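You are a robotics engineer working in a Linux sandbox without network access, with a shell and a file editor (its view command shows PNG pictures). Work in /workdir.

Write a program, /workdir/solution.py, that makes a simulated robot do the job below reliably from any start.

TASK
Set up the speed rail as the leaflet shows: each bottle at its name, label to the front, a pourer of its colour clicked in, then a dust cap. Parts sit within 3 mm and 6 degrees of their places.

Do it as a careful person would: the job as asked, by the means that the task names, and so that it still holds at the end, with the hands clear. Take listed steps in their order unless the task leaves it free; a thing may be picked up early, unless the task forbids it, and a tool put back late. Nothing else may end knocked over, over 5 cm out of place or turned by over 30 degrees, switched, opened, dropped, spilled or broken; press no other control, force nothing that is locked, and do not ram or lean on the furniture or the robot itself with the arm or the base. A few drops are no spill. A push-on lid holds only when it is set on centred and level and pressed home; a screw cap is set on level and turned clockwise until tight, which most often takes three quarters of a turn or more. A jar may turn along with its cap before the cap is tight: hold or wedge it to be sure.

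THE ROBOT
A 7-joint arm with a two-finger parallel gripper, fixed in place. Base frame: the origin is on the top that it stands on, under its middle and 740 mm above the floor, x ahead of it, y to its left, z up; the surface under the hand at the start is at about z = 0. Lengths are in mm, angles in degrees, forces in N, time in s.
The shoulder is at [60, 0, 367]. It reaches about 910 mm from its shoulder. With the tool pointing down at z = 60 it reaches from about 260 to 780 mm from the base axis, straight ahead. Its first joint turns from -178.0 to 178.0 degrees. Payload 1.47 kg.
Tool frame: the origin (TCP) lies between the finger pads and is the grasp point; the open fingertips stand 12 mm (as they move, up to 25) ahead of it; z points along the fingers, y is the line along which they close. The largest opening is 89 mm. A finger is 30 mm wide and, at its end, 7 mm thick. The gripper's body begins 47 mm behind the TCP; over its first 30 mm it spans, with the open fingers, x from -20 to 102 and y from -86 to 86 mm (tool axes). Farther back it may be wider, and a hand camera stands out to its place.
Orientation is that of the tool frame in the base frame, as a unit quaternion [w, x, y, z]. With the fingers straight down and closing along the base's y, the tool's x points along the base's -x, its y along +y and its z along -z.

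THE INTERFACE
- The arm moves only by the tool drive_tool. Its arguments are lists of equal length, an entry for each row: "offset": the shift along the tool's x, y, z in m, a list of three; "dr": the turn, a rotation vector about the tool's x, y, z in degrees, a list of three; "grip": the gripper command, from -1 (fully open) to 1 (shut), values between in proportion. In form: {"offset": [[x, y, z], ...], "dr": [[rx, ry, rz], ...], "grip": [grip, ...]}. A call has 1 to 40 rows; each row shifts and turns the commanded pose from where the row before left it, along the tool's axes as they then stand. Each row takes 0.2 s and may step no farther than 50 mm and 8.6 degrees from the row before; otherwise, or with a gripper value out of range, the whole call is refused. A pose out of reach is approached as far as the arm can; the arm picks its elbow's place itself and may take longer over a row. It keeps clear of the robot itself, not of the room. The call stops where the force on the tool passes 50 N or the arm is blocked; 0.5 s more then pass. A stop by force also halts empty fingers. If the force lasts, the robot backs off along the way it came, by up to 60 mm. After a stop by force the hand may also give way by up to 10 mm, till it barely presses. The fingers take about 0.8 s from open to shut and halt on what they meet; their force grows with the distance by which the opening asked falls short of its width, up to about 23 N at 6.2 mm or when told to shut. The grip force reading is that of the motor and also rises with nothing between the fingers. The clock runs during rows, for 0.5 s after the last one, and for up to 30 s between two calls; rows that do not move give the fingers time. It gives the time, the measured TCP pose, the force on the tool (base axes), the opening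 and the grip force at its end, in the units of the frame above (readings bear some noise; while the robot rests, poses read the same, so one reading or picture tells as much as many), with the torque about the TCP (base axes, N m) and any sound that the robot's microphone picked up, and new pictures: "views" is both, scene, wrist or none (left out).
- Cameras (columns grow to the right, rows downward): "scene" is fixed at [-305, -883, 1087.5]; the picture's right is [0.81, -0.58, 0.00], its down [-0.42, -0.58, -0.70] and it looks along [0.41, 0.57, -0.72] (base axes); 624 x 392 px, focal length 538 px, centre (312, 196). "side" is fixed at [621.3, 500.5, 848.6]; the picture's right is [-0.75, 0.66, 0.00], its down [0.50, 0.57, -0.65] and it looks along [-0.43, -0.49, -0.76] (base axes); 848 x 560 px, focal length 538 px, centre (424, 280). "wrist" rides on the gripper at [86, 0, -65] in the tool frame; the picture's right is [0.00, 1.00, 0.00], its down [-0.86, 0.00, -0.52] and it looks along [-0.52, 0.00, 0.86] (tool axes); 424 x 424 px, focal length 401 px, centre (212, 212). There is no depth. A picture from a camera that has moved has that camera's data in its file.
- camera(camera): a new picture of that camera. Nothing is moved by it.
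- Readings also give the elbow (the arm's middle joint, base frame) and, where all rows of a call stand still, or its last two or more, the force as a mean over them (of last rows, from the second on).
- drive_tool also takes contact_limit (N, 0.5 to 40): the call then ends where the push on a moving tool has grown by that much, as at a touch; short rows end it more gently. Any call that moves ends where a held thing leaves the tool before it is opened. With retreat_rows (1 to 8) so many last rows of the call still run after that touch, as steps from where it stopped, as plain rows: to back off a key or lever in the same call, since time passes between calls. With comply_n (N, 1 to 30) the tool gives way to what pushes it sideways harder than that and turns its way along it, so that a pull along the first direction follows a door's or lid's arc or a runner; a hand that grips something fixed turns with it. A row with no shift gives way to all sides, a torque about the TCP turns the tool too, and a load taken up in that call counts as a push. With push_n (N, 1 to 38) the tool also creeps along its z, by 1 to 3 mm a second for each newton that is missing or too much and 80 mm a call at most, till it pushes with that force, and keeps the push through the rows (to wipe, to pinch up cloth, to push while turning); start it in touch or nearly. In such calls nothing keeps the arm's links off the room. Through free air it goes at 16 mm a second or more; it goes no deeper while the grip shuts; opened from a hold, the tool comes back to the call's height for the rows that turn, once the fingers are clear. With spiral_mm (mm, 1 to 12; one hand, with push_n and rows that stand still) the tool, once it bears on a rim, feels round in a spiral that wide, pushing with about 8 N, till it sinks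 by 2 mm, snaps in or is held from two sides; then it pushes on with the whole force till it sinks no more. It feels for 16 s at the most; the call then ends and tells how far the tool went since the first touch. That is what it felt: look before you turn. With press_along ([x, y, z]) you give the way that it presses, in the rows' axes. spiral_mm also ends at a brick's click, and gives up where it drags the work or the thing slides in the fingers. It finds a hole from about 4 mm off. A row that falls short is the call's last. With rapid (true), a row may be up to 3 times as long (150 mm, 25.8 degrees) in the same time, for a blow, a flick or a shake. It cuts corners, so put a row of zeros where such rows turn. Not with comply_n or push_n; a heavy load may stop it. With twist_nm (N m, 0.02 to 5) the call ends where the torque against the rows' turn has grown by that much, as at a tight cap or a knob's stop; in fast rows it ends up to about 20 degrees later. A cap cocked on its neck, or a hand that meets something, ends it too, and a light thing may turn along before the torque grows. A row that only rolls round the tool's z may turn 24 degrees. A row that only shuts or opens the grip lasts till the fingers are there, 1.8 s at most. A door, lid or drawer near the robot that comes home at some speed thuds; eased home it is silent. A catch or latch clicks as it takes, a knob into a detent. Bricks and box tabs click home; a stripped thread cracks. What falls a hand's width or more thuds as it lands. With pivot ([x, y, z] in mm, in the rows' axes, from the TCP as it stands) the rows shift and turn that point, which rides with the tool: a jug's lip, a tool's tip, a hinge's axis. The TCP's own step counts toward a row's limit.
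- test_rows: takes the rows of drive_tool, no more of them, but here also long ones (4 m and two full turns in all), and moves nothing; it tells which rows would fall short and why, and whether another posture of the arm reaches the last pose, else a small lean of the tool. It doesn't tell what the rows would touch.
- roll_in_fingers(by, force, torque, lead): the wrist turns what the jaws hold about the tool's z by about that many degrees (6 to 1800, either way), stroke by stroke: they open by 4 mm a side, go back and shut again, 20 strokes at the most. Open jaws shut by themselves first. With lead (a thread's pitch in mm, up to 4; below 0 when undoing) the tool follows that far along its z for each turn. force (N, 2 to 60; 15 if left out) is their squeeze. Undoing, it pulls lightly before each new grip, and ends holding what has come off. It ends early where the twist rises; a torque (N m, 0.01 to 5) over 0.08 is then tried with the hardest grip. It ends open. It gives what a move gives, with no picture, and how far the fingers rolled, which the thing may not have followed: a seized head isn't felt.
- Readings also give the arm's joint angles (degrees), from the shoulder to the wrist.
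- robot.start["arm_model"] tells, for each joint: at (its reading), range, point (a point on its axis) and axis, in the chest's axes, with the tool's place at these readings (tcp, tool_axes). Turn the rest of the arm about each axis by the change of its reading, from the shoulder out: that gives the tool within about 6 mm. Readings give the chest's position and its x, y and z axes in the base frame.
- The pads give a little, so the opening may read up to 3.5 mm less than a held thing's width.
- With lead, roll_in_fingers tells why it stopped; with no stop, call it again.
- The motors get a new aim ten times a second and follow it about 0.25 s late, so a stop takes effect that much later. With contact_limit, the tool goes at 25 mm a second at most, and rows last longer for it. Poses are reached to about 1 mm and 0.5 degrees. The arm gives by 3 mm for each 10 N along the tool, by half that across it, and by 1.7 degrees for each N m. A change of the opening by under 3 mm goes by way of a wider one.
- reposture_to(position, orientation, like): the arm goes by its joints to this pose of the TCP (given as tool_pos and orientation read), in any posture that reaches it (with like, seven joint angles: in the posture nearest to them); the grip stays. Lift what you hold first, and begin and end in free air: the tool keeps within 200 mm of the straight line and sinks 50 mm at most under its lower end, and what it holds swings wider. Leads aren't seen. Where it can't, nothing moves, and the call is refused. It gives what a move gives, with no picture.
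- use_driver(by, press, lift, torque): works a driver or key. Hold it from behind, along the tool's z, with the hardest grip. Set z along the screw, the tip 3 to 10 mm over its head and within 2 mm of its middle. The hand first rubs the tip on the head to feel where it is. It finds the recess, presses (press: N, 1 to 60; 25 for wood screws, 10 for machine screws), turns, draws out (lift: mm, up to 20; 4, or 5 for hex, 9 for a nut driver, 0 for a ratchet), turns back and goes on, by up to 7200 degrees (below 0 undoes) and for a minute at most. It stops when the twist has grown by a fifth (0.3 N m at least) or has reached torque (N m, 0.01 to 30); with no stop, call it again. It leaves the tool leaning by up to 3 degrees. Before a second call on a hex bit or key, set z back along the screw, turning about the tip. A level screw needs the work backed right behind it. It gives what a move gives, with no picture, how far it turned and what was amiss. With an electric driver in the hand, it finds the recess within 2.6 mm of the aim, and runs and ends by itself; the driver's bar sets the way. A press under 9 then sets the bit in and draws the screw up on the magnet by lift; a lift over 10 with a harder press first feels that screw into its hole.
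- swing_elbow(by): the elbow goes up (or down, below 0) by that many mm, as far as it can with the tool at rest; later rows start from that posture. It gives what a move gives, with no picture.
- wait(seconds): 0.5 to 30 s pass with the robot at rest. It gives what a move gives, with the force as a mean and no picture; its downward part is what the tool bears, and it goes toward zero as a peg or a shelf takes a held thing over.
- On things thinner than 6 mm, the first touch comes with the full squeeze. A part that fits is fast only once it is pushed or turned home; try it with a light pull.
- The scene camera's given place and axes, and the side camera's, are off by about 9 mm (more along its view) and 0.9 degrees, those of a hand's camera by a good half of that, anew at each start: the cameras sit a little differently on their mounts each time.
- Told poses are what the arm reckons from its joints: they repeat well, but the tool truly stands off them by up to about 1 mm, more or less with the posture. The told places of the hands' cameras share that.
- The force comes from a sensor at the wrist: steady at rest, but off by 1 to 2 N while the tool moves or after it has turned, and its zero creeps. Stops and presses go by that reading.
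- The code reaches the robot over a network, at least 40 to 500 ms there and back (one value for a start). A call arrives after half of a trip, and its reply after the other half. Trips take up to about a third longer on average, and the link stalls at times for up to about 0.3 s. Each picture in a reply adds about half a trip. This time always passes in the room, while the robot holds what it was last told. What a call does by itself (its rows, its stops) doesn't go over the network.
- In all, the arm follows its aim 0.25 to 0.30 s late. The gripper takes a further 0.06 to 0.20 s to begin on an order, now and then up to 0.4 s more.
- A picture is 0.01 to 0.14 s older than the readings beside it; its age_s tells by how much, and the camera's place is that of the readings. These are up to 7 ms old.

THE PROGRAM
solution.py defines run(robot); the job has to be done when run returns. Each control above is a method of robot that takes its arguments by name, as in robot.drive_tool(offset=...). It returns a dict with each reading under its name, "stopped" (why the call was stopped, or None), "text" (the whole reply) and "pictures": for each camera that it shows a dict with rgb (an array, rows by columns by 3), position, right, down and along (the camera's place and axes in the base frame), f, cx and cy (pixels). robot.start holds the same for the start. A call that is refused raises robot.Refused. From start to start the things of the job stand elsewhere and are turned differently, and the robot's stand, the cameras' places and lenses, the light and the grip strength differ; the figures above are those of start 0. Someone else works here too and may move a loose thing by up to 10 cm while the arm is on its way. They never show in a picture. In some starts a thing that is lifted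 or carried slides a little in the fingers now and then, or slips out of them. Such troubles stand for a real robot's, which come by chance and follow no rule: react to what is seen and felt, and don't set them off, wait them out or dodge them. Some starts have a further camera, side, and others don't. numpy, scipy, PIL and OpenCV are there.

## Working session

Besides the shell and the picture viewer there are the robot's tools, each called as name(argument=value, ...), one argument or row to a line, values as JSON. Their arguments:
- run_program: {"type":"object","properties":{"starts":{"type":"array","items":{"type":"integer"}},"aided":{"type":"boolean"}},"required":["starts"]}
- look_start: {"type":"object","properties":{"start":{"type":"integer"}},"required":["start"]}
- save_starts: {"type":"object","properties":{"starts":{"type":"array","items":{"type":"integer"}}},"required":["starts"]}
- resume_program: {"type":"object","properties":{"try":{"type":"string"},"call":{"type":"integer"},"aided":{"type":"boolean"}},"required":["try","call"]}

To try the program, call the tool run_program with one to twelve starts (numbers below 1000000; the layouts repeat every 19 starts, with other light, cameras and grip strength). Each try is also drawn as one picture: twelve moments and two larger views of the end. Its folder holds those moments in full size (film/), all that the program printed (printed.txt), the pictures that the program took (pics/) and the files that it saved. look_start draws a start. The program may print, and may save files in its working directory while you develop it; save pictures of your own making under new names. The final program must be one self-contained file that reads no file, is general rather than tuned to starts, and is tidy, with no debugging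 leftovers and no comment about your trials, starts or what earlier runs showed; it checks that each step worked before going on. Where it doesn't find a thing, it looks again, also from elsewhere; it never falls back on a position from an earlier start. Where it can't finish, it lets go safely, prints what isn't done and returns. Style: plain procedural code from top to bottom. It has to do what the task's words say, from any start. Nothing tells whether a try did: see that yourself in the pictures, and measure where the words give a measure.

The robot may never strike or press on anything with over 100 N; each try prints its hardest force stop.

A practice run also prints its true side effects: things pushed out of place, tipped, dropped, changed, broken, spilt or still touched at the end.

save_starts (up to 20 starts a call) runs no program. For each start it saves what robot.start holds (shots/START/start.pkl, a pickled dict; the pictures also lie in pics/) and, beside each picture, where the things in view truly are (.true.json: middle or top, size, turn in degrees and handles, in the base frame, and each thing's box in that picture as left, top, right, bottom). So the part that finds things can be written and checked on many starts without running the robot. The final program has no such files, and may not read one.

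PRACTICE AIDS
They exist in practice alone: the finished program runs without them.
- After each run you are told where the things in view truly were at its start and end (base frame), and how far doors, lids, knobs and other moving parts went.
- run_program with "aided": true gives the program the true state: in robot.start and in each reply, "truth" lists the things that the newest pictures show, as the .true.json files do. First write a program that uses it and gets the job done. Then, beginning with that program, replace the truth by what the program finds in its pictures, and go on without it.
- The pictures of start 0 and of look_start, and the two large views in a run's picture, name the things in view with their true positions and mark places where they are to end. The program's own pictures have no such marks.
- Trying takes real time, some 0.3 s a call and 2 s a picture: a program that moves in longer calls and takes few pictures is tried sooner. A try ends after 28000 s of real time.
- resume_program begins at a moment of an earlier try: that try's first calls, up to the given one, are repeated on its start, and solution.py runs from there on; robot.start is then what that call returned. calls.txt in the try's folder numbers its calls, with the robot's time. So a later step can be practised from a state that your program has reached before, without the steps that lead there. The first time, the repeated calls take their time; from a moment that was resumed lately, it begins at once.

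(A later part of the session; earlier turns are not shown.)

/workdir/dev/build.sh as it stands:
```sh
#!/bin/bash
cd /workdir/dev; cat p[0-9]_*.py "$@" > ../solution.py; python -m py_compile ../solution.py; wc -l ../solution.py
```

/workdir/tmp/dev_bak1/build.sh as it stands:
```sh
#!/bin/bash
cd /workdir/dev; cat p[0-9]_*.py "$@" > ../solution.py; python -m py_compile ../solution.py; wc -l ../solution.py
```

```bash
cd /workdir && sed -n 1,270p dev/p3_steps.py
```

```text
# ---------------------------------------------------------------- taking stock

def survey(robot, pattern):
    """Views of the whole table; each pattern looks from other places."""
    radius, height, lean, shift = ((370, 520, -28, 0), (480, 450, -8, 6), (440, 480, -42, -12))[pattern]
    set_opening(robot, OPEN)
    views = []
    for angle in np.arange(-98, 99, 28) * (1 if azimuth(hand['pose'][0]) < 0 else -1) + shift:
        with suppress(RuntimeError):
            travel(robot, polar(angle, radius, height), attitude(angle, lean))
        views.append(take_view(robot, height + 70))
    return views


def measure_room(robot):
    """Find the rail, the leaflet and the camera's true mount; tells whether the rail was found."""
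    views = []
    for pattern in range(3):
        views += survey(robot, pattern)
        room.update(white=table_white(views[:8]), mount=np.zeros(6))
        room.update(rail=find_rail(views), leaflet=find_leaflet(views))
        if room['rail'] is None or not calibrate(views):
            continue
        list_parts(views)
        mouths, back = wells(room['rail']), room['rail'][2] + 90
        stations = [(mouths[1], 330, 70, 0), (mouths[1], 300, 0, 15), (mouths.mean(0), 360, 0, -10),
                    (mouths[4], 300, 0, 15), (mouths[4], 330, -70, 0)]
        close = []
        for target, distance, aside, lean in stations[::1 if hand['pose'][0][1] > 0 else -1]:
            with suppress(RuntimeError):
                close.append(look_at(robot, target, distance, [back + aside], lean))
        if calibrate(close + views):
            room['leaflet'] = find_leaflet(views) or room['leaflet']
            list_parts(views)
            room['trays'] = list_trays()
            return True
    return False


def list_parts(views):
    """Make anew the list of the parts that are not yet in place."""
    wanted = [(kind, colour) for kind in ('bottle', 'pourer') for well, colour in enumerate(COLOURS)
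              if (kind, well) not in room['seated']]
    room['loose'] = [part for kind, colour in wanted for part in find(kind, colour, views)[:1]]
    room['loose'] += find('cap', 'black', views)[:sum(('cap', well) not in room['seated'] for well in range(6))]
    room.update(views=views, stale=False)


def list_trays():
    """The trays as boxes: each has a row of three pourers along one side and its caps along the other."""
    pourers, caps = [[part['foot'] for part in room['loose'] if part['kind'] == kind] for kind in ('pourer', 'cap')]
    trays = []
    for foot in pourers:
        beside = [other for other in pourers if abs(span(other - foot) - TRAY_PITCH) < 8]
        if len(beside) == 2 and caps:
            axes = turn(UP * bearing(beside[0] - beside[1]))
            inward = axes[:, 1] * np.sign(min(caps - foot, key=span) @ axes[:, 1])
            trays.append((at_height(foot + TRAY_ROW * inward, TRAY_SIZE[2] / 2), axes, TRAY_SIZE / 2))
    return trays


def colour_of(kind, well):
    return 'black' if kind == 'cap' else COLOURS[well]


def locate(robot, kind, well):
    """The loose part that this well needs, freshly measured from two sides, and the views of it."""
    colour, patterns = colour_of(kind, well), [0, 1, 2]
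    for _ in range(14):
        known = [part for part in room['loose'] if (part['kind'], part['colour']) == (kind, colour)]
        if patterns and (room['stale'] or not known):
            list_parts(survey(robot, patterns.pop(0)))
            continue
        if not known:
            break
        guess = min(known, key=lambda part: span(middle(part) - wells(room['rail'])[well]) + 1000 * (tilt(part) > 30))
        spot, standing = middle(guess), tilt(guess) < 30
        set_opening(robot, max(hand['width'], 45) if standing and kind != 'bottle' else OPEN)
        distance, aside = (310, 55) if kind == 'bottle' else (260, 35)
        aside *= -1 if hand['joints'][6] > 0 else 1
        views = [look_at(robot, spot, distance, [azimuth(spot) + side], skip=[guess]) for side in (aside, -aside)]
        room['loose'] = without(room['loose'], [guess])
        found = [part for part in find(kind, colour, views, spot, 30 if standing else 130)
                 if all(span(middle(part) - middle(other)) > 15 for other in without(known, [guess]))]
        part = min(found, key=lambda part: span(middle(part) - spot), default=None)
        if part:
            room['loose'].append(part)
        if part and span(middle(part) - spot) < (12 if standing else 30):
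            return part, views
        room['stale'] = standing or not part
    return None, []


def point_closed_end_first(robot, cap, views):
    """Make a lying cap's axis run from its dark bore to its closed end; tells whether its ends could be told apart."""
    for lean in (15, 8, 22, None):
        ahead, behind = [bore_darkness(cap, way, views) for way in (1, -1)]
        if abs(ahead - behind) > 0.6 or lean is None:
            break
        ways = np.array([way for way, seen in ((1, ahead), (-1, behind)) if not seen] or [1, -1])[:, None]
        ends = middle(cap) + 20 * ways * cap['axis']
        views.append(look_at(robot, ends, 240, bearing(ways * cap['axis']), lean, [cap]))
    if ahead > behind:
        cap.update(foot=2 * middle(cap) - cap['foot'], axis=-cap['axis'])
    return abs(ahead - behind) > 0.3


def read_label(robot, bottle, views):
    """Note the way the label faces, looking from further sides; tells whether an edge of it came into plain view."""
    for lean in (10, 0, -8, 15, None):
        bottle['facing'], exact = label_bearing(bottle, views)
        if exact or lean is None:
            return exact
        edges = bottle['facing'] + np.array([-1, 1]) * LABEL_HALF_ANGLE
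        spots = bottle['foot'] + 26 * toward(edges) + 85 * UP
        views = views + [look_at(robot, spots, 250, edges + [-8, 8], lean, [bottle])]
        bottle.update(refine(bottle, views, freedoms([1, 1, 0.05], [0, 0, 0]), 4))


def free_spots(near):
    """Bare places on the table with room around them, the handiest first."""
    spots = polar(*np.mgrid[-100:101:4, 320:521:25].reshape(2, -1), 0.0)
    patches = spots[:, None] + np.concatenate([r * toward(np.arange(0, 360, 30.0)) for r in (20, 45, 70)])
    bare, seen = 0, 0.01
    for view in room['views']:
        pixels = project(view, patches)
        rgb, free = sample(view['rgb'], pixels) / room['white'], sample(view['free'], pixels)
        bare, seen = bare + free * (rgb.min(2) > 0.68) * (np.ptp(rgb, axis=2) < 0.045), seen + free
    worth = (np.minimum(room_distance(spots + 25 * UP), 130) - 0.12 * span(spots - near)
             - 500 * (bare / seen < 0.4).mean(1))
    return spots[np.argsort(-worth)[:25]]


# ---------------------------------------------------------------- choosing a grasp

def grasp_poses(part, headings, lean, hold=None, aside=0.0):
    """Tool poses that put the pads round the part, and the part's width between them."""
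    shape, rotations = SHAPES[part['kind']], attitude(headings, lean)
    if tilt(part) < 30:
        height, width = hold or shape['standing']
        return np.tile(part['foot'] + height * part['axis'], (len(headings), 1)), rotations, width
    height, width, depth = shape['lying']
    height, width = hold or (height, width)
    spot = part['foot'] + height * part['axis']
    lowest = finger_reach(width) * np.cos(np.radians(lean)) + 15 * abs(np.sin(np.radians(lean)))
    pad = [aside or np.clip(lean / 2, -12, 12), 0, finger_reach(width) - 4]
    return at_height(spot - rotations @ pad, max(spot[2] - depth, 2.5) + lowest), rotations, width


def upright_poses(load, foot, headings):
    """Tool poses that hold the load upright with its foot there."""
    rotations = attitude(headings, lean_for(load['axis']))
    return foot - rotations @ load['foot'], rotations


def seat_of(kind, well):
    below = room['seated'].get(('pourer', well)) or room['seated'].get(('bottle', well))
    return at_height(below['foot'] if below and kind != 'bottle' else wells(room['rail'])[well], SHAPES[kind]['seat'])


def parts_in(well):
    return [part for (_, place), part in room['seated'].items() if place == well]


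def plan_transfer(part, well, hold=None):
    """The best grasp that lets the part go straight to its seat: (pose, width, heading there), or None."""
    back, standing = room['rail'][2] + 90, tilt(part) < 30
    ring, skip = np.arange(-180, 180, 6.0), [part] + (room['trays'] if standing else [])
    headings = ring + part.get('facing', 0) if standing else np.array([bearing(-part['axis'])])
    leans = {18: 0, 10: 0.4, 27: 0.6, 0: 1} if standing else {-45: 0, -36: 0, -27: 0, -15: 0}
    if span(part['foot'] - seat_of(part['kind'], well)) < 10:
        skip += parts_in(well)
    best, plan = np.inf, None
    for lean, effort in leans.items():
        places, rotations, width = grasp_poses(part, headings, lean, hold)
        load = into_tool(part, places[0], rotations[0])
        if lean_for(load['axis']) > 66:
            continue
        costs = effort + pose_costs(places, rotations, width + GAPE, skip)[:, None] + np.abs(ring) / 90
        costs += pose_costs(*upright_poses(load, seat_of(part['kind'], well), back + ring), width + GAPE,
                            skip + parts_in(well))
        costs += np.abs(wrap(headings - azimuth(places)))[:, None] / 400
        if 'facing' in part:
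            askew = np.abs(wrap(part['facing'] + 180 + ring - headings[:, None]))
            costs += (askew > 1) * (4 + askew / 12)
        pick, put = np.unravel_index(costs.argmin(), costs.shape)
        if costs[pick, put] < best:
            best, plan = costs[pick, put], ((places[pick], rotations[pick]), width, back + ring[put])
    return plan


def plan_rearranging(part):
    """The best grasp of a lying part, to stand a bottle up or else to lay it elsewhere.

    Gives the pose, the part's width, the extra opening that a skew grasp needs, and whether it can be stood up.
    """
    ways, skews = np.repeat([180, 0], 5), np.tile([0, -12, 12, -24, 24], 2)
    options = []
    for rank, (height, width, across) in enumerate(SHAPES[part['kind']]['holds']):
        for lean, aside in product((-45, -38, -25, -12, 0, 8, 15, 22), (0, -10, 10) if across else (0,)):
            headings = bearing(part['axis']) + across + ways + skews
            places, rotations, _ = grasp_poses(part, headings, lean, (height, width), aside)
            for place, rotation, way, skew in zip(places, rotations, ways, np.abs(skews)):
                stands = part['kind'] == 'bottle' and (rank, way, skew) == (0, 180, 0) and lean < -30
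                cost = pose_costs(place[None], rotation[None], width + GAPE + skew / 2, [part])[0]
                cost += 5 * was_blocked(place, rotation) + abs(aside) / 9
                cost += 0 if stands else 4 + rank + skew / 8 + abs(lean) / 50
                options.append((cost, ((place, rotation), width, skew / 2, stands)))
    cost, plan = min(options, key=lambda option: option[0])
    return plan if np.isfinite(cost) else None


def plan_shove(part):
    """A stroke of the shut fingers that shoves the part toward a free spot: (place, rotation, shift), or None."""
    centre, balls = middle(part), balls_of(part)
    goal, height = free_spots(centre)[0], max(min(centre[2], part['foot'][2]) - 7, 2.5)
    rotations = attitude(*np.mgrid[0:360:15, -30:31:10, -24:25:12].reshape(3, -1))
    tips = rotations[:, :, 2] * finger_reach(0) - np.outer(np.abs(rotations[:, 2, :2]) @ [15, 7], UP)
    strokes = product(toward(bearing(part['axis']) + np.arange(0, 360, 10.0)), (30, 70, 140))
    for way, length in sorted(strokes, key=lambda stroke: span(centre + stroke[0] * stroke[1] - goal)):
        passage = balls[:, :3] + way * np.linspace(0, length, 8)[:, None, None]
        gaps = (room_distance(passage, [part]) - balls[:, 3]).min(1)
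        if gaps.min() < min(gaps[0], 0) - 4:
            continue
        behind = ((centre - balls[:, :3]) @ way + balls[:, 3]).max() + 20
        for aside in (0, -7, 7):
            start, shift = at_height(centre - behind * way + aside * np.cross(UP, way), height), (length + 20) * way
            if room_distance(start + 4 * UP + np.outer([0, 0.5, 1], shift), [part]).min() < 7:
                continue
            costs = sum(pose_costs(start - tips + share * shift, rotations, 0, [part] if share else [])
                        for share in (0, 0.5, 1))
            if np.isfinite(costs.min()):
                return start - tips[costs.argmin()], rotations[costs.argmin()], shift
    return None


def plan_setting_down(upright):
    """A pose that puts the load on a free spot of the table: standing, or lying as suits the next grasp."""
    load, headings = hand['load'], np.arange(0, 360, 10.0)
    rotations = attitude(headings, lean_for(load['axis'] if upright else hand['pose'][1][2]))
    feet, axes = rotations @ load['foot'], rotations @ load['axis']
    heights, radii = np.array(SHAPES[load['kind']]['solid']).T
    lowest = feet[0, 2] + (heights * axes[0, 2] - radii * span(axes[0])).min()
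    options = []
    for rank, spot in enumerate(free_spots(hand['pose'][0])):
        places = at_height(spot - rotations @ middle(load), -lowest)
        costs = pose_costs(places, rotations, hand['width'] + GAPE) + rank / 15
        if not upright:
            costs += np.minimum(pose_costs(at_height(places, 30.0), attitude(bearing(-axes), -45), 60), 9)
        options.append((costs.min(), places[costs.argmin()], rotations[costs.argmin()]))
    cost, place, rotation = min(options, key=lambda option: option[0])
    if np.isinf(cost):
        raise RuntimeError('there is no free spot on the table')
    return place, rotation


def was_blocked(place, rotation):
    """How often much the same grasp has already come to nothing."""
    return sum(span(place - p) < 25 and abs(rotation[:, 1] @ r[:, 1]) > 0.9 for p, r in room['blocked'])


# ---------------------------------------------------------------- handling

def held():
    return out_of_tool(hand['load'], *hand['pose'])


def pick_up(robot, part, views, pose, width, wider=0.0):
    """Look once more from just above the part, then close the fingers on it."""
    place, rotation = pose
```

```bash
cd /workdir && sed -n 270,520p dev/p3_steps.py; cat dev/hooks.py dev/drop.py dev/drop2.py dev/ed.py
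```

```text
    place, rotation = pose
    set_opening(robot, width + GAPE + wider)
    travel(robot, place + 52 * UP, rotation)
    view = take_view(robot, 200)
    now = refine(part, [view], freedoms([3, 3, 0.05], [0, 0, 0]), 6)
    if now['support'] < 0.5 or span(now['foot'] - part['foot']) > 4.5:
        raise RuntimeError(f"the {part['kind']} is no longer where it was")
    now = settle(part, views + [view], 3)
    place = place + (middle(now) - middle(part)) * [1, 1, tilt(part) < 30]
    room['blocked'].append(pose)
    if not drive(robot, [(place + 40 * UP, rotation), (place, rotation)], contact_limit=6):
        if hand['pose'][0][2] > place[2] + 3:
            raise RuntimeError(f"the hand met something on its way down to the {part['kind']}")
        shift_by(robot, 3 * UP)
    load = into_tool(now, *hand['pose'])
    if abs(load['axis'][1]) < 0.7:
        load.update(foot=load['foot'] * [1, 0, 1], axis=unit(load['axis'] * [1, 0, 1]))
    set_opening(robot, 0)
    if abs(hand['width'] - width) > 4.5:
        raise RuntimeError(f"the fingers did not close on the {part['kind']}")
    room['blocked'].pop()
    room['loose'] = without(room['loose'], [part])
    hand.update(load=load, source=hand['pose'])


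def let_go(robot):
    """Open the fingers and rise clear; gives the part as it was left."""
    part, hand['load'] = held(), None
    set_opening(robot, hand['width'] + GAPE)
    shift_by(robot, 55 * UP, step=20)
    return part


def set_down(robot, place, rotation):
    travel(robot, place + 25 * UP, rotation)
    shift_by(robot, -32 * UP, step=2, contact_limit=4)
    return let_go(robot)


def shove(robot, part, place, rotation, shift):
    set_opening(robot, 0)
    travel(robot, place + 55 * UP, rotation)
    if shift_by(robot, -55 * UP, contact_limit=5) or hand['pose'][0][2] < place[2] + 3:
        shift_by(robot, UP)
        shift_by(robot, shift, contact_limit=10)
        shift_by(robot, -3 * unit(shift))
        part['foot'] = part['foot'] + 0.7 * at_height(hand['pose'][0] - place, 0)
    shift_by(robot, 55 * UP, step=20)


def hover(robot, well, heading, height):
    """Hold the load upright with its foot that high over its seat, and line the two up by a picture."""
    kind = hand['load']['kind']
    place, rotation = upright_poses(hand['load'], seat_of(kind, well) + height * UP, heading)
    if not is_at(place, rotation, 40):
        travel(robot, place + 25 * UP, rotation)
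    drive(robot, [(place, rotation)], step=12)
    view = take_view(robot, 150)
    doubt = 3 if abs(lean_for(hand['load']['axis'])) > 30 else 0.5 if kind == 'cap' else 1
    seen = refine(held(), [view], freedoms([doubt, 0.3, doubt], [0, doubt / 2, 0], hand['pose'][1]), 7)
    if seen['support'] > 0.55:
        hand['load'] = into_tool(seen, *hand['pose'])
    if kind != 'bottle':
        below = room['seated']['bottle' if kind == 'pourer' else 'pourer', well]
        seen = refine(below, [view], freedoms([1.5, 1.5, 0.05], [0, 0, 0]), 4)
        if seen['support'] > 0.55:
            below['foot'] = seen['foot']
    goal = upright_poses(hand['load'], seat_of(kind, well) + (height - 4) * UP, heading)
    drive(robot, [(goal[0] + hand['aim'][0] - hand['pose'][0], goal[1])])
    shift_by(robot, (goal[0] - hand['pose'][0]) * 0.7 - 2 * UP)


def above_seat():
    return held()['foot'][2] - SHAPES[hand['load']['kind']]['seat']


def lower_to(robot, height, force):
    """Lower the load's foot to that height over its seat, feeling for the opening if it lands on a rim."""
    if not shift_by(robot, (height - above_seat()) * UP, step=3, contact_limit=force) and above_seat() > max(height + 3, 10):
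        note(robot.drive_tool(offset=[[0, 0, 0]] * 3, dr=[[0, 0, 0]] * 3, grip=[1] * 3, push_n=8, spiral_mm=5,
                              press_along=(-hand['pose'][1][2]).tolist()))
        hand['aim'] = hand['pose']
        if above_seat() > height + 3:
            shift_by(robot, (height - above_seat()) * UP, step=3, contact_limit=force)
    return above_seat() < max(height, 0) + 6


def press_home(robot):
    """Press the pourer, harder each time, till it clicks or is down on its seat."""
    for force in (12, 20, 30):
        if 'snap' not in hand['heard']:
            shift_by(robot, -(above_seat() + force / 4) * UP, step=2, contact_limit=force)
    return 'snap' in hand['heard'] or above_seat() < 2


def insert(robot, well, heading):
    """Bring the load down to its seat, lining it up anew if it does not go in."""
    kind = hand['load']['kind']
    start, end, force = dict(bottle=(50, -5, 6), pourer=(31, 7, 4), cap=(46, -2, 3))[kind]
    for _ in range(3):
        hover(robot, well, heading, start)
        hand['heard'] = ''
        if lower_to(robot, end, force) and (kind != 'pourer' or press_home(robot)):
            return
        shift_by(robot, (start - above_seat()) * UP, step=8)
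    raise RuntimeError(f'the {kind} does not go in')


# ---------------------------------------------------------------- the steps

def bring_part(robot, part, views, well):
    """Carry the part to its seat, or first to where it can be grasped for that; tells whether it could be got at."""
    kind, standing = part['kind'], tilt(part) < 30
    if kind == 'bottle' and standing:
        read_label(robot, part, views)
    ready = standing or kind == 'pourer' or (kind == 'cap' and point_closed_end_first(robot, part, views))
    plan = plan_transfer(part, well) if ready else None
    if plan and (standing or not was_blocked(*plan[0])):
        pose, width, heading = plan
        pick_up(robot, part, views, pose, width)
        shift_by(robot, 50 * UP, step=15)
        insert(robot, well, heading)
        part = room['seated'][kind, well] = dict(let_go(robot), foot=seat_of(kind, well), axis=UP, pressed=True)
        if kind == 'bottle':
            part['facing'] += heading - heading_of(pose[1])
        return True
    plan = None if standing else plan_rearranging(part)
    if plan:
        pose, width, wider, stands = plan
        pick_up(robot, part, views, pose, width, wider)
        shift_by(robot, 60 * UP, step=15)
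        room['loose'].append(set_down(robot, *plan_setting_down(stands)))
        return True
    plan = plan_shove(part)
    if plan:
        shove(robot, part, *plan)
    return plan is not None


def is_seen(robot, part, well):
    """Whether a picture, from right here or else from either side, shows the part in its place."""
    for aside in [None] * int(span(hand['pose'][0] - part['foot']) < 30) + [35, -35]:
        view = take_view(robot, 160) if aside is None else look_at(
            robot, part['foot'] + 40 * UP, 240, [room['rail'][2] + 90 + aside], 20, parts_in(well))
        if part['kind'] == 'cap':
            if looks_black(part, view):
                return True
        else:
            seen = refine(part, [view], freedoms([0.3, 0.3, 2], [0, 0, 0]), 6)
            if seen['support'] > 0.55:
                part['proud'] = seen['foot'][2] - part['foot'][2]
                return True
    return False


def press_again(robot, pourer, well):
    plan = plan_transfer(pourer, well)
    if plan is None:
        raise RuntimeError("the hand can't get at the pourer")
    pick_up(robot, dict(pourer, foot=pourer['foot'] + pourer['proud'] * UP), [], *plan[:2])
    hand['heard'] = ''
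    pourer['pressed'] = press_home(robot)
    let_go(robot)


def square_label(robot, well):
    """Turn the bottle in its well until its label faces the front; a pourer's collar is then grasped with its lip."""
    bottle, front = room['seated']['bottle', well], room['rail'][2] - 90
    topped = ('pourer', well) in room['seated']
    for _ in range(5):
        exact, facing = read_label(robot, bottle, []), bottle['facing']
        if exact and abs(wrap(facing - front)) < (4.2 if topped else 2.7):
            return True
        plan = plan_transfer(bottle, well, COLLAR_HOLD if topped else None)
        if plan is None or (topped and not exact):
            break
        pose, width, heading = plan
        pick_up(robot, bottle, [], pose, width)
        first = heading_of(hand['pose'][1])
        swing = wrap(heading - front + 180) - wrap(first - front + 180)
        sweep = first + np.linspace(0, swing, 2 + int(abs(swing) / 6))
        drive(robot, zip(*upright_poses(hand['load'], seat_of('bottle', well) + 4 * UP, sweep)))
        shift_by(robot, -8 * UP, step=2, contact_limit=6)
        let_go(robot)
        bottle['facing'] += swing
        for part in parts_in(well):
            part['foot'] = at_height(seat_of('bottle', well), part['foot'][2])
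    return False


def free_hand(robot):
    """After a setback: put back what is held, or failing that lower it till it rests; open the fingers and rise."""
    if hand['load']:
        room['stale'] = True
        with suppress(RuntimeError):
            shift_by(robot, 60 * UP, step=15)
            set_down(robot, *hand['source'])
    if hand['load']:
        hand['load'] = None
        shift_by(robot, -hand['pose'][0][2] * UP, step=5, contact_limit=5)
    set_opening(robot, min(max(hand['width'] + 8, 30), OPEN))
    shift_by(robot, 55 * UP, step=20)


def fit_part(robot, kind, well):
    """Get this well's bottle, pourer or cap into place and see that it is, beginning anew after each setback."""
    for _ in range(14):
        try:
            part = room['seated'].get((kind, well))
            if part is None:
                part, views = locate(robot, kind, well)
                if part is None or not bring_part(robot, part, views, well):
                    print(f"{SYRUPS[well]} {kind}: the hand can't {'get at' if part else 'find'} it")
                    return False
            elif not is_seen(robot, part, well):
                del room['seated'][kind, well]
                room['stale'] = True
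            elif kind == 'pourer' and (part['proud'] > 3 or not part['pressed']):
                press_again(robot, part, well)
            else:
                return square_label(robot, well)
        except (RuntimeError, robot.Refused) as setback:
            print(f'{SYRUPS[well]} {kind}: {setback}')
            # What slips out right over its seat may have fallen into place; the next look will tell.
            if not hand['load'] and span(hand['pose'][0] - seat_of(kind, well)) < 30:
                room['seated'].setdefault((kind, well), dict(
                    kind=kind, colour=colour_of(kind, well), foot=seat_of(kind, well), axis=UP, pressed=False))
            free_hand(robot)
    return False


def run(robot):
    hand.clear()
    hand.update(grip=-1.0, load=None, heard='')
    room.update(mount=np.zeros(6), rail=None, leaflet=None, trays=[], loose=[], seated={}, blocked=[], stale=False)
    note(robot.start)
    shift_by(robot, UP * max(0, 400 - hand['pose'][0][2]))
    if not measure_room(robot):
        print('Nothing is done: the rail was not found.')
        return
    order, done = np.argsort(span(wells(room['rail']) - SHOULDER)).tolist(), []
    for kind in SHAPES:
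        for well in order:
            fit_part(robot, kind, well)
        # A second round sees that all still holds, and tries once more where it does not.
        done += [(kind, well) for well in sorted(order) if fit_part(robot, kind, well)]
        order = [well for well in order if (kind, well) in room['seated']]
    shift_by(robot, UP * max(0, CRUISE_HEIGHT - hand['pose'][0][2]))
    undone = [f'{SYRUPS[well]} {kind}' for kind in SHAPES for well in range(6) if (kind, well) not in done]
    print('Not done: ' + ', '.join(undone) if undone else 'The speed rail is set up.')


# ==== dev hooks
import pickle, builtins, time, traceback
_D = dict(n=0, clock=0, calls=0, depth=0)
def _log(*a):
    with open('log.txt', 'a') as f: builtins.print('%5.0f c%d' % (_D['clock'], _D['calls']), *a, file=f)
def print(*a): builtins.print(*a); _log('PRINT', *a)
def _fmt(x):
    if isinstance(x, dict) and 'foot' in x: return '%s %s %s t%.0f b%.0f s%.2f/%.2f' % (x['colour'], x['kind'], np.round(x['foot'], 1).tolist(), tilt(x), bearing(x['axis']), x.get('score', 0), x.get('support', 0))
    if isinstance(x, dict): return 'v%s' % x.get('n', '')
    if isinstance(x, np.ndarray): return 'h%.0f/l%.0f' % (wrap(heading_of(x)), lean_for(x[2])) if x.shape == (3, 3) else str(np.round(x, 1).tolist()) if x.size < 8 else '..'
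    if isinstance(x, (list, tuple)): return '[' + ', '.join(map(_fmt, x)) + ']'
    if isinstance(x, (float, np.floating)): return '%.1f' % x
    return '' if hasattr(x, 'drive_tool') else str(x)
def _wrap(name, before=False):
    f = globals()[name]
    def g(*a, **k):
        if before: _log('>', name, _fmt(a))
        r = f(*a, **k)
        if not before: _log(name, _fmt(a), '->', _fmt(r))
        return r
    globals()[name] = g
for _n in ('locate', 'read_label', 'plan_transfer', 'plan_rearranging', 'plan_shove', 'is_seen', 'press_home', 'lower_to', 'let_go'): _wrap(_n)
for _n in ('fit_part', 'straighten_arm', 'set_down', 'press_again', 'survey'): _wrap(_n, True)
_refine = refine
def refine(part, views, ways, slack=5.0):
    r = _refine(part, views, ways, slack)
    import sys
    who = sys._getframe(1).f_code.co_name
    if who != 'settle': _log('  refine', who, _fmt(views), _fmt(r), 'moved', _fmt(r['foot'] - part['foot']))
    return r
_list = list_parts
def list_parts(views):
    _list(views); _log('parts', _fmt(room['loose']))
_note = note
def note(reply):
    _D['clock'] = reply['clock']; _D['calls'] += 1
    off = np.linalg.norm(np.array(reply['tool_pos']) - hand['aim'][0]) if 'aim' in hand else 0
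    if reply['stopped'] or reply.get('heard') or off > 2.5 or 'out of reach' in reply['text']:
        _log('  !', reply['tool_pos'], 'off %.1f' % off, [int(q) for q in reply['joint angles']], reply['contact_force'], 'w', reply['grip_width'], (reply['stopped'] or '')[:70], reply.get('heard') or '', 'REACH' * ('out of reach' in reply['text']))
    return _note(reply)
def take_view(robot, distance):
    r = robot.camera(camera='wrist'); _D['n'] += 1; _D['calls'] += 1
    import sys
    tag = sys._getframe(1).f_code.co_name
    pickle.dump(dict(pic=r['pictures']['wrist'], p=hand['pose'][0], R=hand['pose'][1], q=hand['joints'], w=hand['width'], truth=r.get('truth'), tag=tag, dist=distance, load=hand['load'], call=_D['calls'],
                     room={k: v for k, v in room.items() if k != 'views'}), open('shot%03d.pkl' % _D['n'], 'wb'))
    return dict(make_view(r['pictures']['wrist'], *hand['pose'], hand['width'], distance), n=_D['n'])
_cross = cross_over
def cross_over(robot, place, rotation):
    q = hand['joints']; r = _cross(robot, place, rotation)
    if not r or is_twisted(): _log('  CROSS', r, _fmt([q, place, rotation, hand['joints']]))
    return r


# ==== dev only: let the load go at random moments of a carry, to practise the recovery
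_drive = drive
_R = {}
def drive(robot, poses, step=45.0, **options):
    poses = list(poses)
    rng = _R.setdefault('rng', np.random.default_rng(int(robot.start['pictures']['wrist']['rgb'].sum())))
    import sys
    who = sys._getframe(1).f_code.co_name
    if hand['load'] and who in ('follow_route', 'hover') and rng.random() < dict(bottle=0.035, pourer=0.045, cap=0.05)[hand['load']['kind']] and _R.get('n', 0) < 4:
        k = int(rng.integers(1, len(poses) + 1)); _R['n'] = _R.get('n', 0) + 1
        class Proxy:
            def drive_tool(self, offset, dr, grip, **o):
                g = float(1 - 2 * (hand['width'] + 9) / OPEN)
                return robot.drive_tool(offset=offset, dr=dr, grip=(grip[:-2] + [g, g])[-len(grip):], **o)
        kind, hand['load'] = hand['load']['kind'], None
        _drive(Proxy(), poses[:k], step)
        hand['grip'] = 0.123; room['stale'] = True
        _log('INJECT', kind, _fmt(hand['pose'][0]))
        raise RuntimeError(f'the {kind} slipped out of the fingers')
    return _drive(robot, poses, step, **options)


# ==== dev only: let every part go once, at a random point of its carry, to practise the recovery
_follow, _fit, _R = follow_route, fit_part, dict(done=set())
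def fit_part(robot, kind, well):
    if (kind, well) in _R['done'] and (kind, well) in room['seated']: return True
    _R['job'] = kind, well
    return _fit(robot, kind, well)
_square = square_label
def square_label(robot, well): return ('pourer', well) in room['seated'] or _square(robot, well)
def follow_route(robot, place, rotation):
    rng = _R.setdefault('rng', np.random.default_rng(int(robot.start['pictures']['wrist']['rgb'].sum())))
    if hand['load'] and _R['job'] not in _R['done']:
        _R['done'].add(_R['job'])
        if rng.random() < dict(bottle=0.5, pourer=0.8, cap=0.8)[hand['load']['kind']]:
            poses = route(place, rotation); k = int(rng.integers(len(poses) // 5, len(poses) - 1))
            _follow(robot, *poses[k])
            class Proxy:
                def drive_tool(self, offset, dr, grip, **o):
                    return robot.drive_tool(offset=offset, dr=dr, grip=[float(1 - 2 * (hand['width'] + 9) / OPEN)] * len(grip), **o)
            kind, hand['load'] = hand['load']['kind'], None
            drive(Proxy(), poses[k + 1:k + 4])
            hand['grip'] = 0.123; room['stale'] = True
            _log('INJECT', kind, _fmt(hand['pose'][0]))
            raise RuntimeError('drop')
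    return _follow(robot, place, rotation)
_print = print
def print(*a): (_log if str(a[0]).endswith('drop') else _print)(*a)
def sub(f, a, b):
    s=open(f).read(); assert s.count(a)==1,(f,a,s.count(a)); open(f,'w').write(s.replace(a,b))
def between(f, a, b, new):
    s=open(f).read(); i=s.index(a); j=s.index(b,i) if b else len(s); open(f,'w').write(s[:i]+new+s[j:])
```

```bash
cd /workdir && cp -r dev tmp/dev_bak2 && dev/build.sh && grep -n "tonic\|PRINT\|INJECT" runs/022_start50/log.txt | head -80
```

```text
1393 ../solution.py
11:  108 c52 INJECT bottle [363.9, -152.3, 352.7]
78:  545 c305 INJECT bottle [256.5, 79.8, 241.7]
118:  745 c421 INJECT bottle [261.7, -218.1, 349.3]
119:  745 c421 tonic bottle: drop
141:  892 c496 PRINT tonic bottle: the arm did not get to its goal
164: 1118 c614 PRINT tonic bottle: the hand can't find it
202: 1358 c734 PRINT tonic bottle: the hand can't find it
208: 1394 c750 INJECT pourer [369.8, 138.2, 167.0]
236: 1542 c839 INJECT pourer [394.3, 63.3, 185.2]
266: 1711 c937 INJECT pourer [252.8, 80.9, 239.3]
297: 1893 c1044 PRINT lime pourer: the pourer is no longer where it was
302: 1913 c1057 PRINT lime pourer: the pourer is no longer where it was
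307: 1932 c1070 PRINT lime pourer: the pourer is no longer where it was
312: 1948 c1081 PRINT lime pourer: the pourer is no longer where it was
316: 1963 c1093 PRINT lime pourer: the pourer is no longer where it was
321: 1980 c1105 PRINT lime pourer: the pourer is no longer where it was
326: 2000 c1118 PRINT lime pourer: the pourer is no longer where it was
331: 2020 c1131 PRINT lime pourer: the pourer is no longer where it was
337: 2036 c1142 PRINT lime pourer: the pourer is no longer where it was
342: 2054 c1155 PRINT lime pourer: the pourer is no longer where it was
346: 2074 c1169 PRINT lime pourer: the pourer is no longer where it was
350: 2089 c1181 PRINT lime pourer: the pourer is no longer where it was
355: 2105 c1193 PRINT lime pourer: the pourer is no longer where it was
360: 2126 c1207 PRINT lime pourer: the pourer is no longer where it was
366: 2156 c1226 INJECT pourer [435.1, 62.3, 210.7]
395: 2302 c1313 PRINT lime pourer: the pourer is no longer where it was
400: 2323 c1327 PRINT lime pourer: the pourer is no longer where it was
405: 2344 c1341 PRINT lime pourer: the pourer is no longer where it was
410: 2365 c1355 PRINT lime pourer: the pourer is no longer where it was
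416: 2385 c1368 PRINT lime pourer: the pourer is no longer where it was
421: 2405 c1381 PRINT lime pourer: the pourer is no longer where it was
425: 2420 c1392 PRINT lime pourer: the pourer is no longer where it was
430: 2436 c1404 PRINT lime pourer: the pourer is no longer where it was
435: 2455 c1417 PRINT lime pourer: the pourer is no longer where it was
440: 2475 c1430 PRINT lime pourer: the pourer is no longer where it was
444: 2495 c1443 PRINT lime pourer: the pourer is no longer where it was
449: 2517 c1458 PRINT lime pourer: the pourer is no longer where it was
454: 2537 c1471 PRINT lime pourer: the pourer is no longer where it was
459: 2553 c1482 PRINT lime pourer: the pourer is no longer where it was
475: 2624 c1529 INJECT cap [253.2, -63.1, 287.6]
495: 2731 c1599 INJECT cap [389.4, -287.9, 170.8]
514: 2842 c1667 INJECT cap [270.0, -401.9, 210.8]
530: 2962 c1738 PRINT Not done: tonic bottle, lime pourer, tonic pourer, lime cap, tonic cap
```

run_program(
  starts=[100,101,102,103],
)

```text
start 100: the program ran to its end; ended at 1397 s after 763 calls; force stops 0; side effects: none; picture: runs/023_start100/film.png
truly, at the start (base frame, mm): speed rail middle [266.0, 95.0, 21.0], turned -93.0 degrees; cola syrup bottle middle [289.0, 385.0, 78.0], turned -70.0 degrees; dust cap middle [224.0, -363.0, 33.0], turned -86.0 degrees; orange syrup bottle middle [130.0, -198.0, 78.0], turned -78.0 degrees; dust cap middle [289.0, 475.0, 33.0], turned 123.0 degrees; berry syrup bottle middle [443.0, 381.0, 78.0], turned -99.0 degrees; dust cap middle [365.0, 476.0, 33.0], turned -101.0 degrees; lime syrup bottle middle [287.0, -180.0, 78.0], turned -59.0 degrees; dust cap middle [283.0, -359.0, 33.0], turned -86.0 degrees; tonic syrup bottle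 middle [388.0, -175.0, 78.0], turned 149.0 degrees; dust cap middle [343.0, -355.0, 33.0], turned -86.0 degrees; lemon syrup bottle middle [72.0, 365.0, 78.0], turned -156.0 degrees; dust cap middle [424.0, 464.0, 33.0], turned -101.0 degrees; brown pourer middle [220.0, -310.0, 37.0], turned -176.0 degrees; orange pourer middle [434.0, 517.0, 37.0], turned 169.0 degrees; red pourer middle [316.0, 539.0, 37.0], turned 169.0 degrees
truly, at the end (base frame, mm): speed rail middle [266.0, 95.0, 21.0], turned -93.0 degrees; cola syrup bottle middle [276.0, 276.0, 84.0], turned -93.0 degrees; dust cap middle [258.0, -83.0, 195.0], turned -23.0 degrees; orange syrup bottle middle [272.0, 203.0, 84.0], turned -91.0 degrees; dust cap middle [266.0, 60.0, 195.0], turned 55.0 degrees; berry syrup bottle middle [268.0, 131.0, 84.0], turned -93.0 degrees; dust cap middle [268.0, 132.0, 195.0], turned -155.0 degrees; lime syrup bottle middle [265.0, 60.0, 84.0], turned -93.0 degrees; dust cap middle [260.0, -14.0, 195.0], turned -30.0 degrees; tonic syrup bottle middle [260.0, -14.0, 84.0], turned -93.0 degrees; dust cap middle [276.0, 276.0, 195.0], turned -36.0 degrees; lemon syrup bottle middle [258.0, -84.0, 84.0], turned -92.0 degrees; dust cap middle [272.0, 204.0, 195.0], turned -157.0 degrees; brown pourer middle [276.0, 276.0, 175.0], turned -120.0 degrees; orange pourer middle [272.0, 203.0, 175.0], turned 53.0 degrees; red pourer middle [268.0, 131.0, 175.0], turned 100.0 degrees
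The speed rail is set up.

start 101: the program ran to its end; ended at 1140 s after 760 calls; force stops 0; side effects: none; picture: runs/023_start101/film.png
truly, at the start (base frame, mm): speed rail middle [254.0, -2.0, 21.0], turned -77.0 degrees; cola syrup bottle middle [287.0, 280.0, 78.0], turned -76.0 degrees; dust cap middle [203.0, -441.0, 33.0], turned -79.0 degrees; orange syrup bottle middle [97.0, -180.0, 78.0], turned -82.0 degrees; dust cap middle [168.0, 390.0, 33.0], turned -85.0 degrees; berry syrup bottle middle [438.0, 293.0, 78.0], turned -90.0 degrees; dust cap middle [228.0, 395.0, 33.0], turned -85.0 degrees; lime syrup bottle middle [271.0, -280.0, 78.0], turned -63.0 degrees; dust cap middle [261.0, -429.0, 33.0], turned -79.0 degrees; tonic syrup bottle middle [375.0, -279.0, 78.0], turned -117.0 degrees; dust cap middle [320.0, -417.0, 33.0], turned -79.0 degrees; lemon syrup bottle middle [117.0, 275.0, 78.0], turned -103.0 degrees; dust cap middle [288.0, 400.0, 33.0], turned -85.0 degrees; brown pourer middle [192.0, -389.0, 37.0], turned -169.0 degrees; orange pourer middle [283.0, 453.0, 37.0], turned -175.0 degrees; red pourer middle [163.0, 443.0, 37.0], turned -175.0 degrees
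truly, at the end (base frame, mm): speed rail middle [254.0, -2.0, 21.0], turned -77.0 degrees; cola syrup bottle middle [212.0, 174.0, 84.0], turned -78.0 degrees; dust cap middle [297.0, -179.0, 195.0], turned 7.0 degrees; orange syrup bottle middle [228.0, 104.0, 84.0], turned -75.0 degrees; dust cap middle [227.0, 104.0, 195.0], turned -144.0 degrees; berry syrup bottle middle [247.0, 33.0, 84.0], turned -78.0 degrees; dust cap middle [247.0, 32.0, 195.0], turned -138.0 degrees; lime syrup bottle middle [262.0, -37.0, 84.0], turned -77.0 degrees; dust cap middle [279.0, -108.0, 195.0], turned 1.0 degrees; tonic syrup bottle middle [279.0, -108.0, 84.0], turned -77.0 degrees; dust cap middle [263.0, -37.0, 195.0], turned -6.0 degrees; lemon syrup bottle middle [296.0, -179.0, 84.0], turned -78.0 degrees; dust cap middle [211.0, 175.0, 195.0], turned -132.0 degrees; brown pourer middle [212.0, 174.0, 175.0], turned -60.0 degrees; orange pourer middle [228.0, 104.0, 175.0], turned 126.0 degrees; red pourer middle [247.0, 33.0, 175.0], turned 144.0 degrees
The speed rail is set up.

start 102: the program ran to its end; ended at 1197 s after 866 calls; force stops 0; side effects: none; picture: runs/023_start102/film.png
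truly, at the start (base frame, mm): speed rail middle [275.0, 0.0, 21.0], turned -86.0 degrees; cola syrup bottle middle [377.0, 186.0, 78.0], turned -87.0 degrees; dust cap middle [249.0, -428.0, 33.0], turned -102.0 degrees; orange syrup bottle middle [127.0, -187.0, 78.0], turned -85.0 degrees; dust cap middle [178.0, 358.0, 33.0], turned 101.0 degrees; berry syrup bottle middle [290.0, 282.0, 78.0], turned -70.0 degrees; dust cap middle [239.0, 366.0, 33.0], turned -92.0 degrees; lime syrup bottle middle [154.0, -278.0, 78.0], turned -48.0 degrees; dust cap middle [307.0, -441.0, 33.0], turned -102.0 degrees; tonic syrup bottle middle [447.0, -264.0, 78.0], turned -91.0 degrees; dust cap middle [366.0, -454.0, 33.0], turned -102.0 degrees; lemon syrup bottle middle [103.0, 258.0, 78.0], turned -146.0 degrees; dust cap middle [299.0, 364.0, 33.0], turned -92.0 degrees; brown pourer middle [260.0, -376.0, 37.0], turned 168.0 degrees; orange pourer middle [300.0, 417.0, 37.0], turned 178.0 degrees; red pourer middle [180.0, 420.0, 37.0], turned 178.0 degrees
truly, at the end (base frame, mm): speed rail middle [275.0, 0.0, 21.0], turned -86.0 degrees; cola syrup bottle middle [262.0, 180.0, 84.0], turned -87.0 degrees; dust cap middle [290.0, -180.0, 195.0], turned -99.0 degrees; orange syrup bottle middle [267.0, 109.0, 84.0], turned -85.0 degrees; dust cap middle [267.0, 110.0, 195.0], turned 33.0 degrees; berry syrup bottle middle [272.0, 36.0, 84.0], turned -85.0 degrees; dust cap middle [275.0, -36.0, 195.0], turned -153.0 degrees; lime syrup bottle middle [276.0, -36.0, 84.0], turned -85.0 degrees; dust cap middle [284.0, -108.0, 195.0], turned -38.0 degrees; tonic syrup bottle middle [283.0, -108.0, 84.0], turned -85.0 degrees; dust cap middle [263.0, 180.0, 195.0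], turned -44.0 degrees; lemon syrup bottle middle [289.0, -179.0, 84.0], turned -86.0 degrees; dust cap middle [273.0, 36.0, 195.0], turned -142.0 degrees; brown pourer middle [262.0, 180.0, 175.0], turned -122.0 degrees; orange pourer middle [267.0, 109.0, 175.0], turned 123.0 degrees; red pourer middle [272.0, 36.0, 175.0], turned 134.0 degrees
lime cap: the cap slipped out of the fingers
The speed rail is set up.

start 103: the program ran to its end; ended at 1032 s after 760 calls; force stops 0; side effects: none; picture: runs/023_start103/film.png
truly, at the start (base frame, mm): speed rail middle [219.0, 99.0, 21.0], turned -99.0 degrees; cola syrup bottle middle [287.0, 380.0, 78.0], turned -76.0 degrees; dust cap middle [213.0, -346.0, 33.0], turned -98.0 degrees; orange syrup bottle middle [127.0, -209.0, 78.0], turned -126.0 degrees; dust cap middle [148.0, 499.0, 33.0], turned -94.0 degrees; berry syrup bottle middle [413.0, 391.0, 78.0], turned -94.0 degrees; dust cap middle [199.0, 497.0, 33.0], turned 150.0 degrees; lime syrup bottle middle [287.0, -180.0, 78.0], turned -59.0 degrees; dust cap middle [272.0, -355.0, 33.0], turned -98.0 degrees; tonic syrup bottle middle [338.0, -84.0, 78.0], turned -92.0 degrees; dust cap middle [331.0, -363.0, 33.0], turned -98.0 degrees; lemon syrup bottle middle [205.0, 380.0, 78.0], turned -125.0 degrees; dust cap middle [268.0, 490.0, 33.0], turned -94.0 degrees; brown pourer middle [220.0, -294.0, 37.0], turned 172.0 degrees; orange pourer middle [272.0, 543.0, 37.0], turned 176.0 degrees; red pourer middle [152.0, 552.0, 37.0], turned 176.0 degrees
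truly, at the end (base frame, mm): speed rail middle [219.0, 99.0, 21.0], turned -99.0 degrees; cola syrup bottle middle [248.0, 278.0, 84.0], turned -100.0 degrees; dust cap middle [201.0, -7.0, 195.0], turned -41.0 degrees; orange syrup bottle middle [236.0, 205.0, 84.0], turned -99.0 degrees; dust cap middle [236.0, 205.0, 195.0], turned 179.0 degrees; berry syrup bottle middle [226.0, 135.0, 84.0], turned -99.0 degrees; dust cap middle [226.0, 135.0, 195.0], turned 57.0 degrees; lime syrup bottle middle [214.0, 64.0, 84.0], turned -98.0 degrees; dust cap middle [189.0, -78.0, 195.0], turned -47.0 degrees; tonic syrup bottle middle [201.0, -7.0, 84.0], turned -100.0 degrees; dust cap middle [248.0, 278.0, 195.0], turned -53.0 degrees; lemon syrup bottle middle [189.0, -78.0, 84.0], turned -100.0 degrees; dust cap middle [213.0, 65.0, 195.0], turned -169.0 degrees; brown pourer middle [248.0, 278.0, 175.0], turned -137.0 degrees; orange pourer middle [236.0, 205.0, 175.0], turned 101.0 degrees; red pourer middle [226.0, 135.0, 175.0], turned 89.0 degrees
The speed rail is set up.
```

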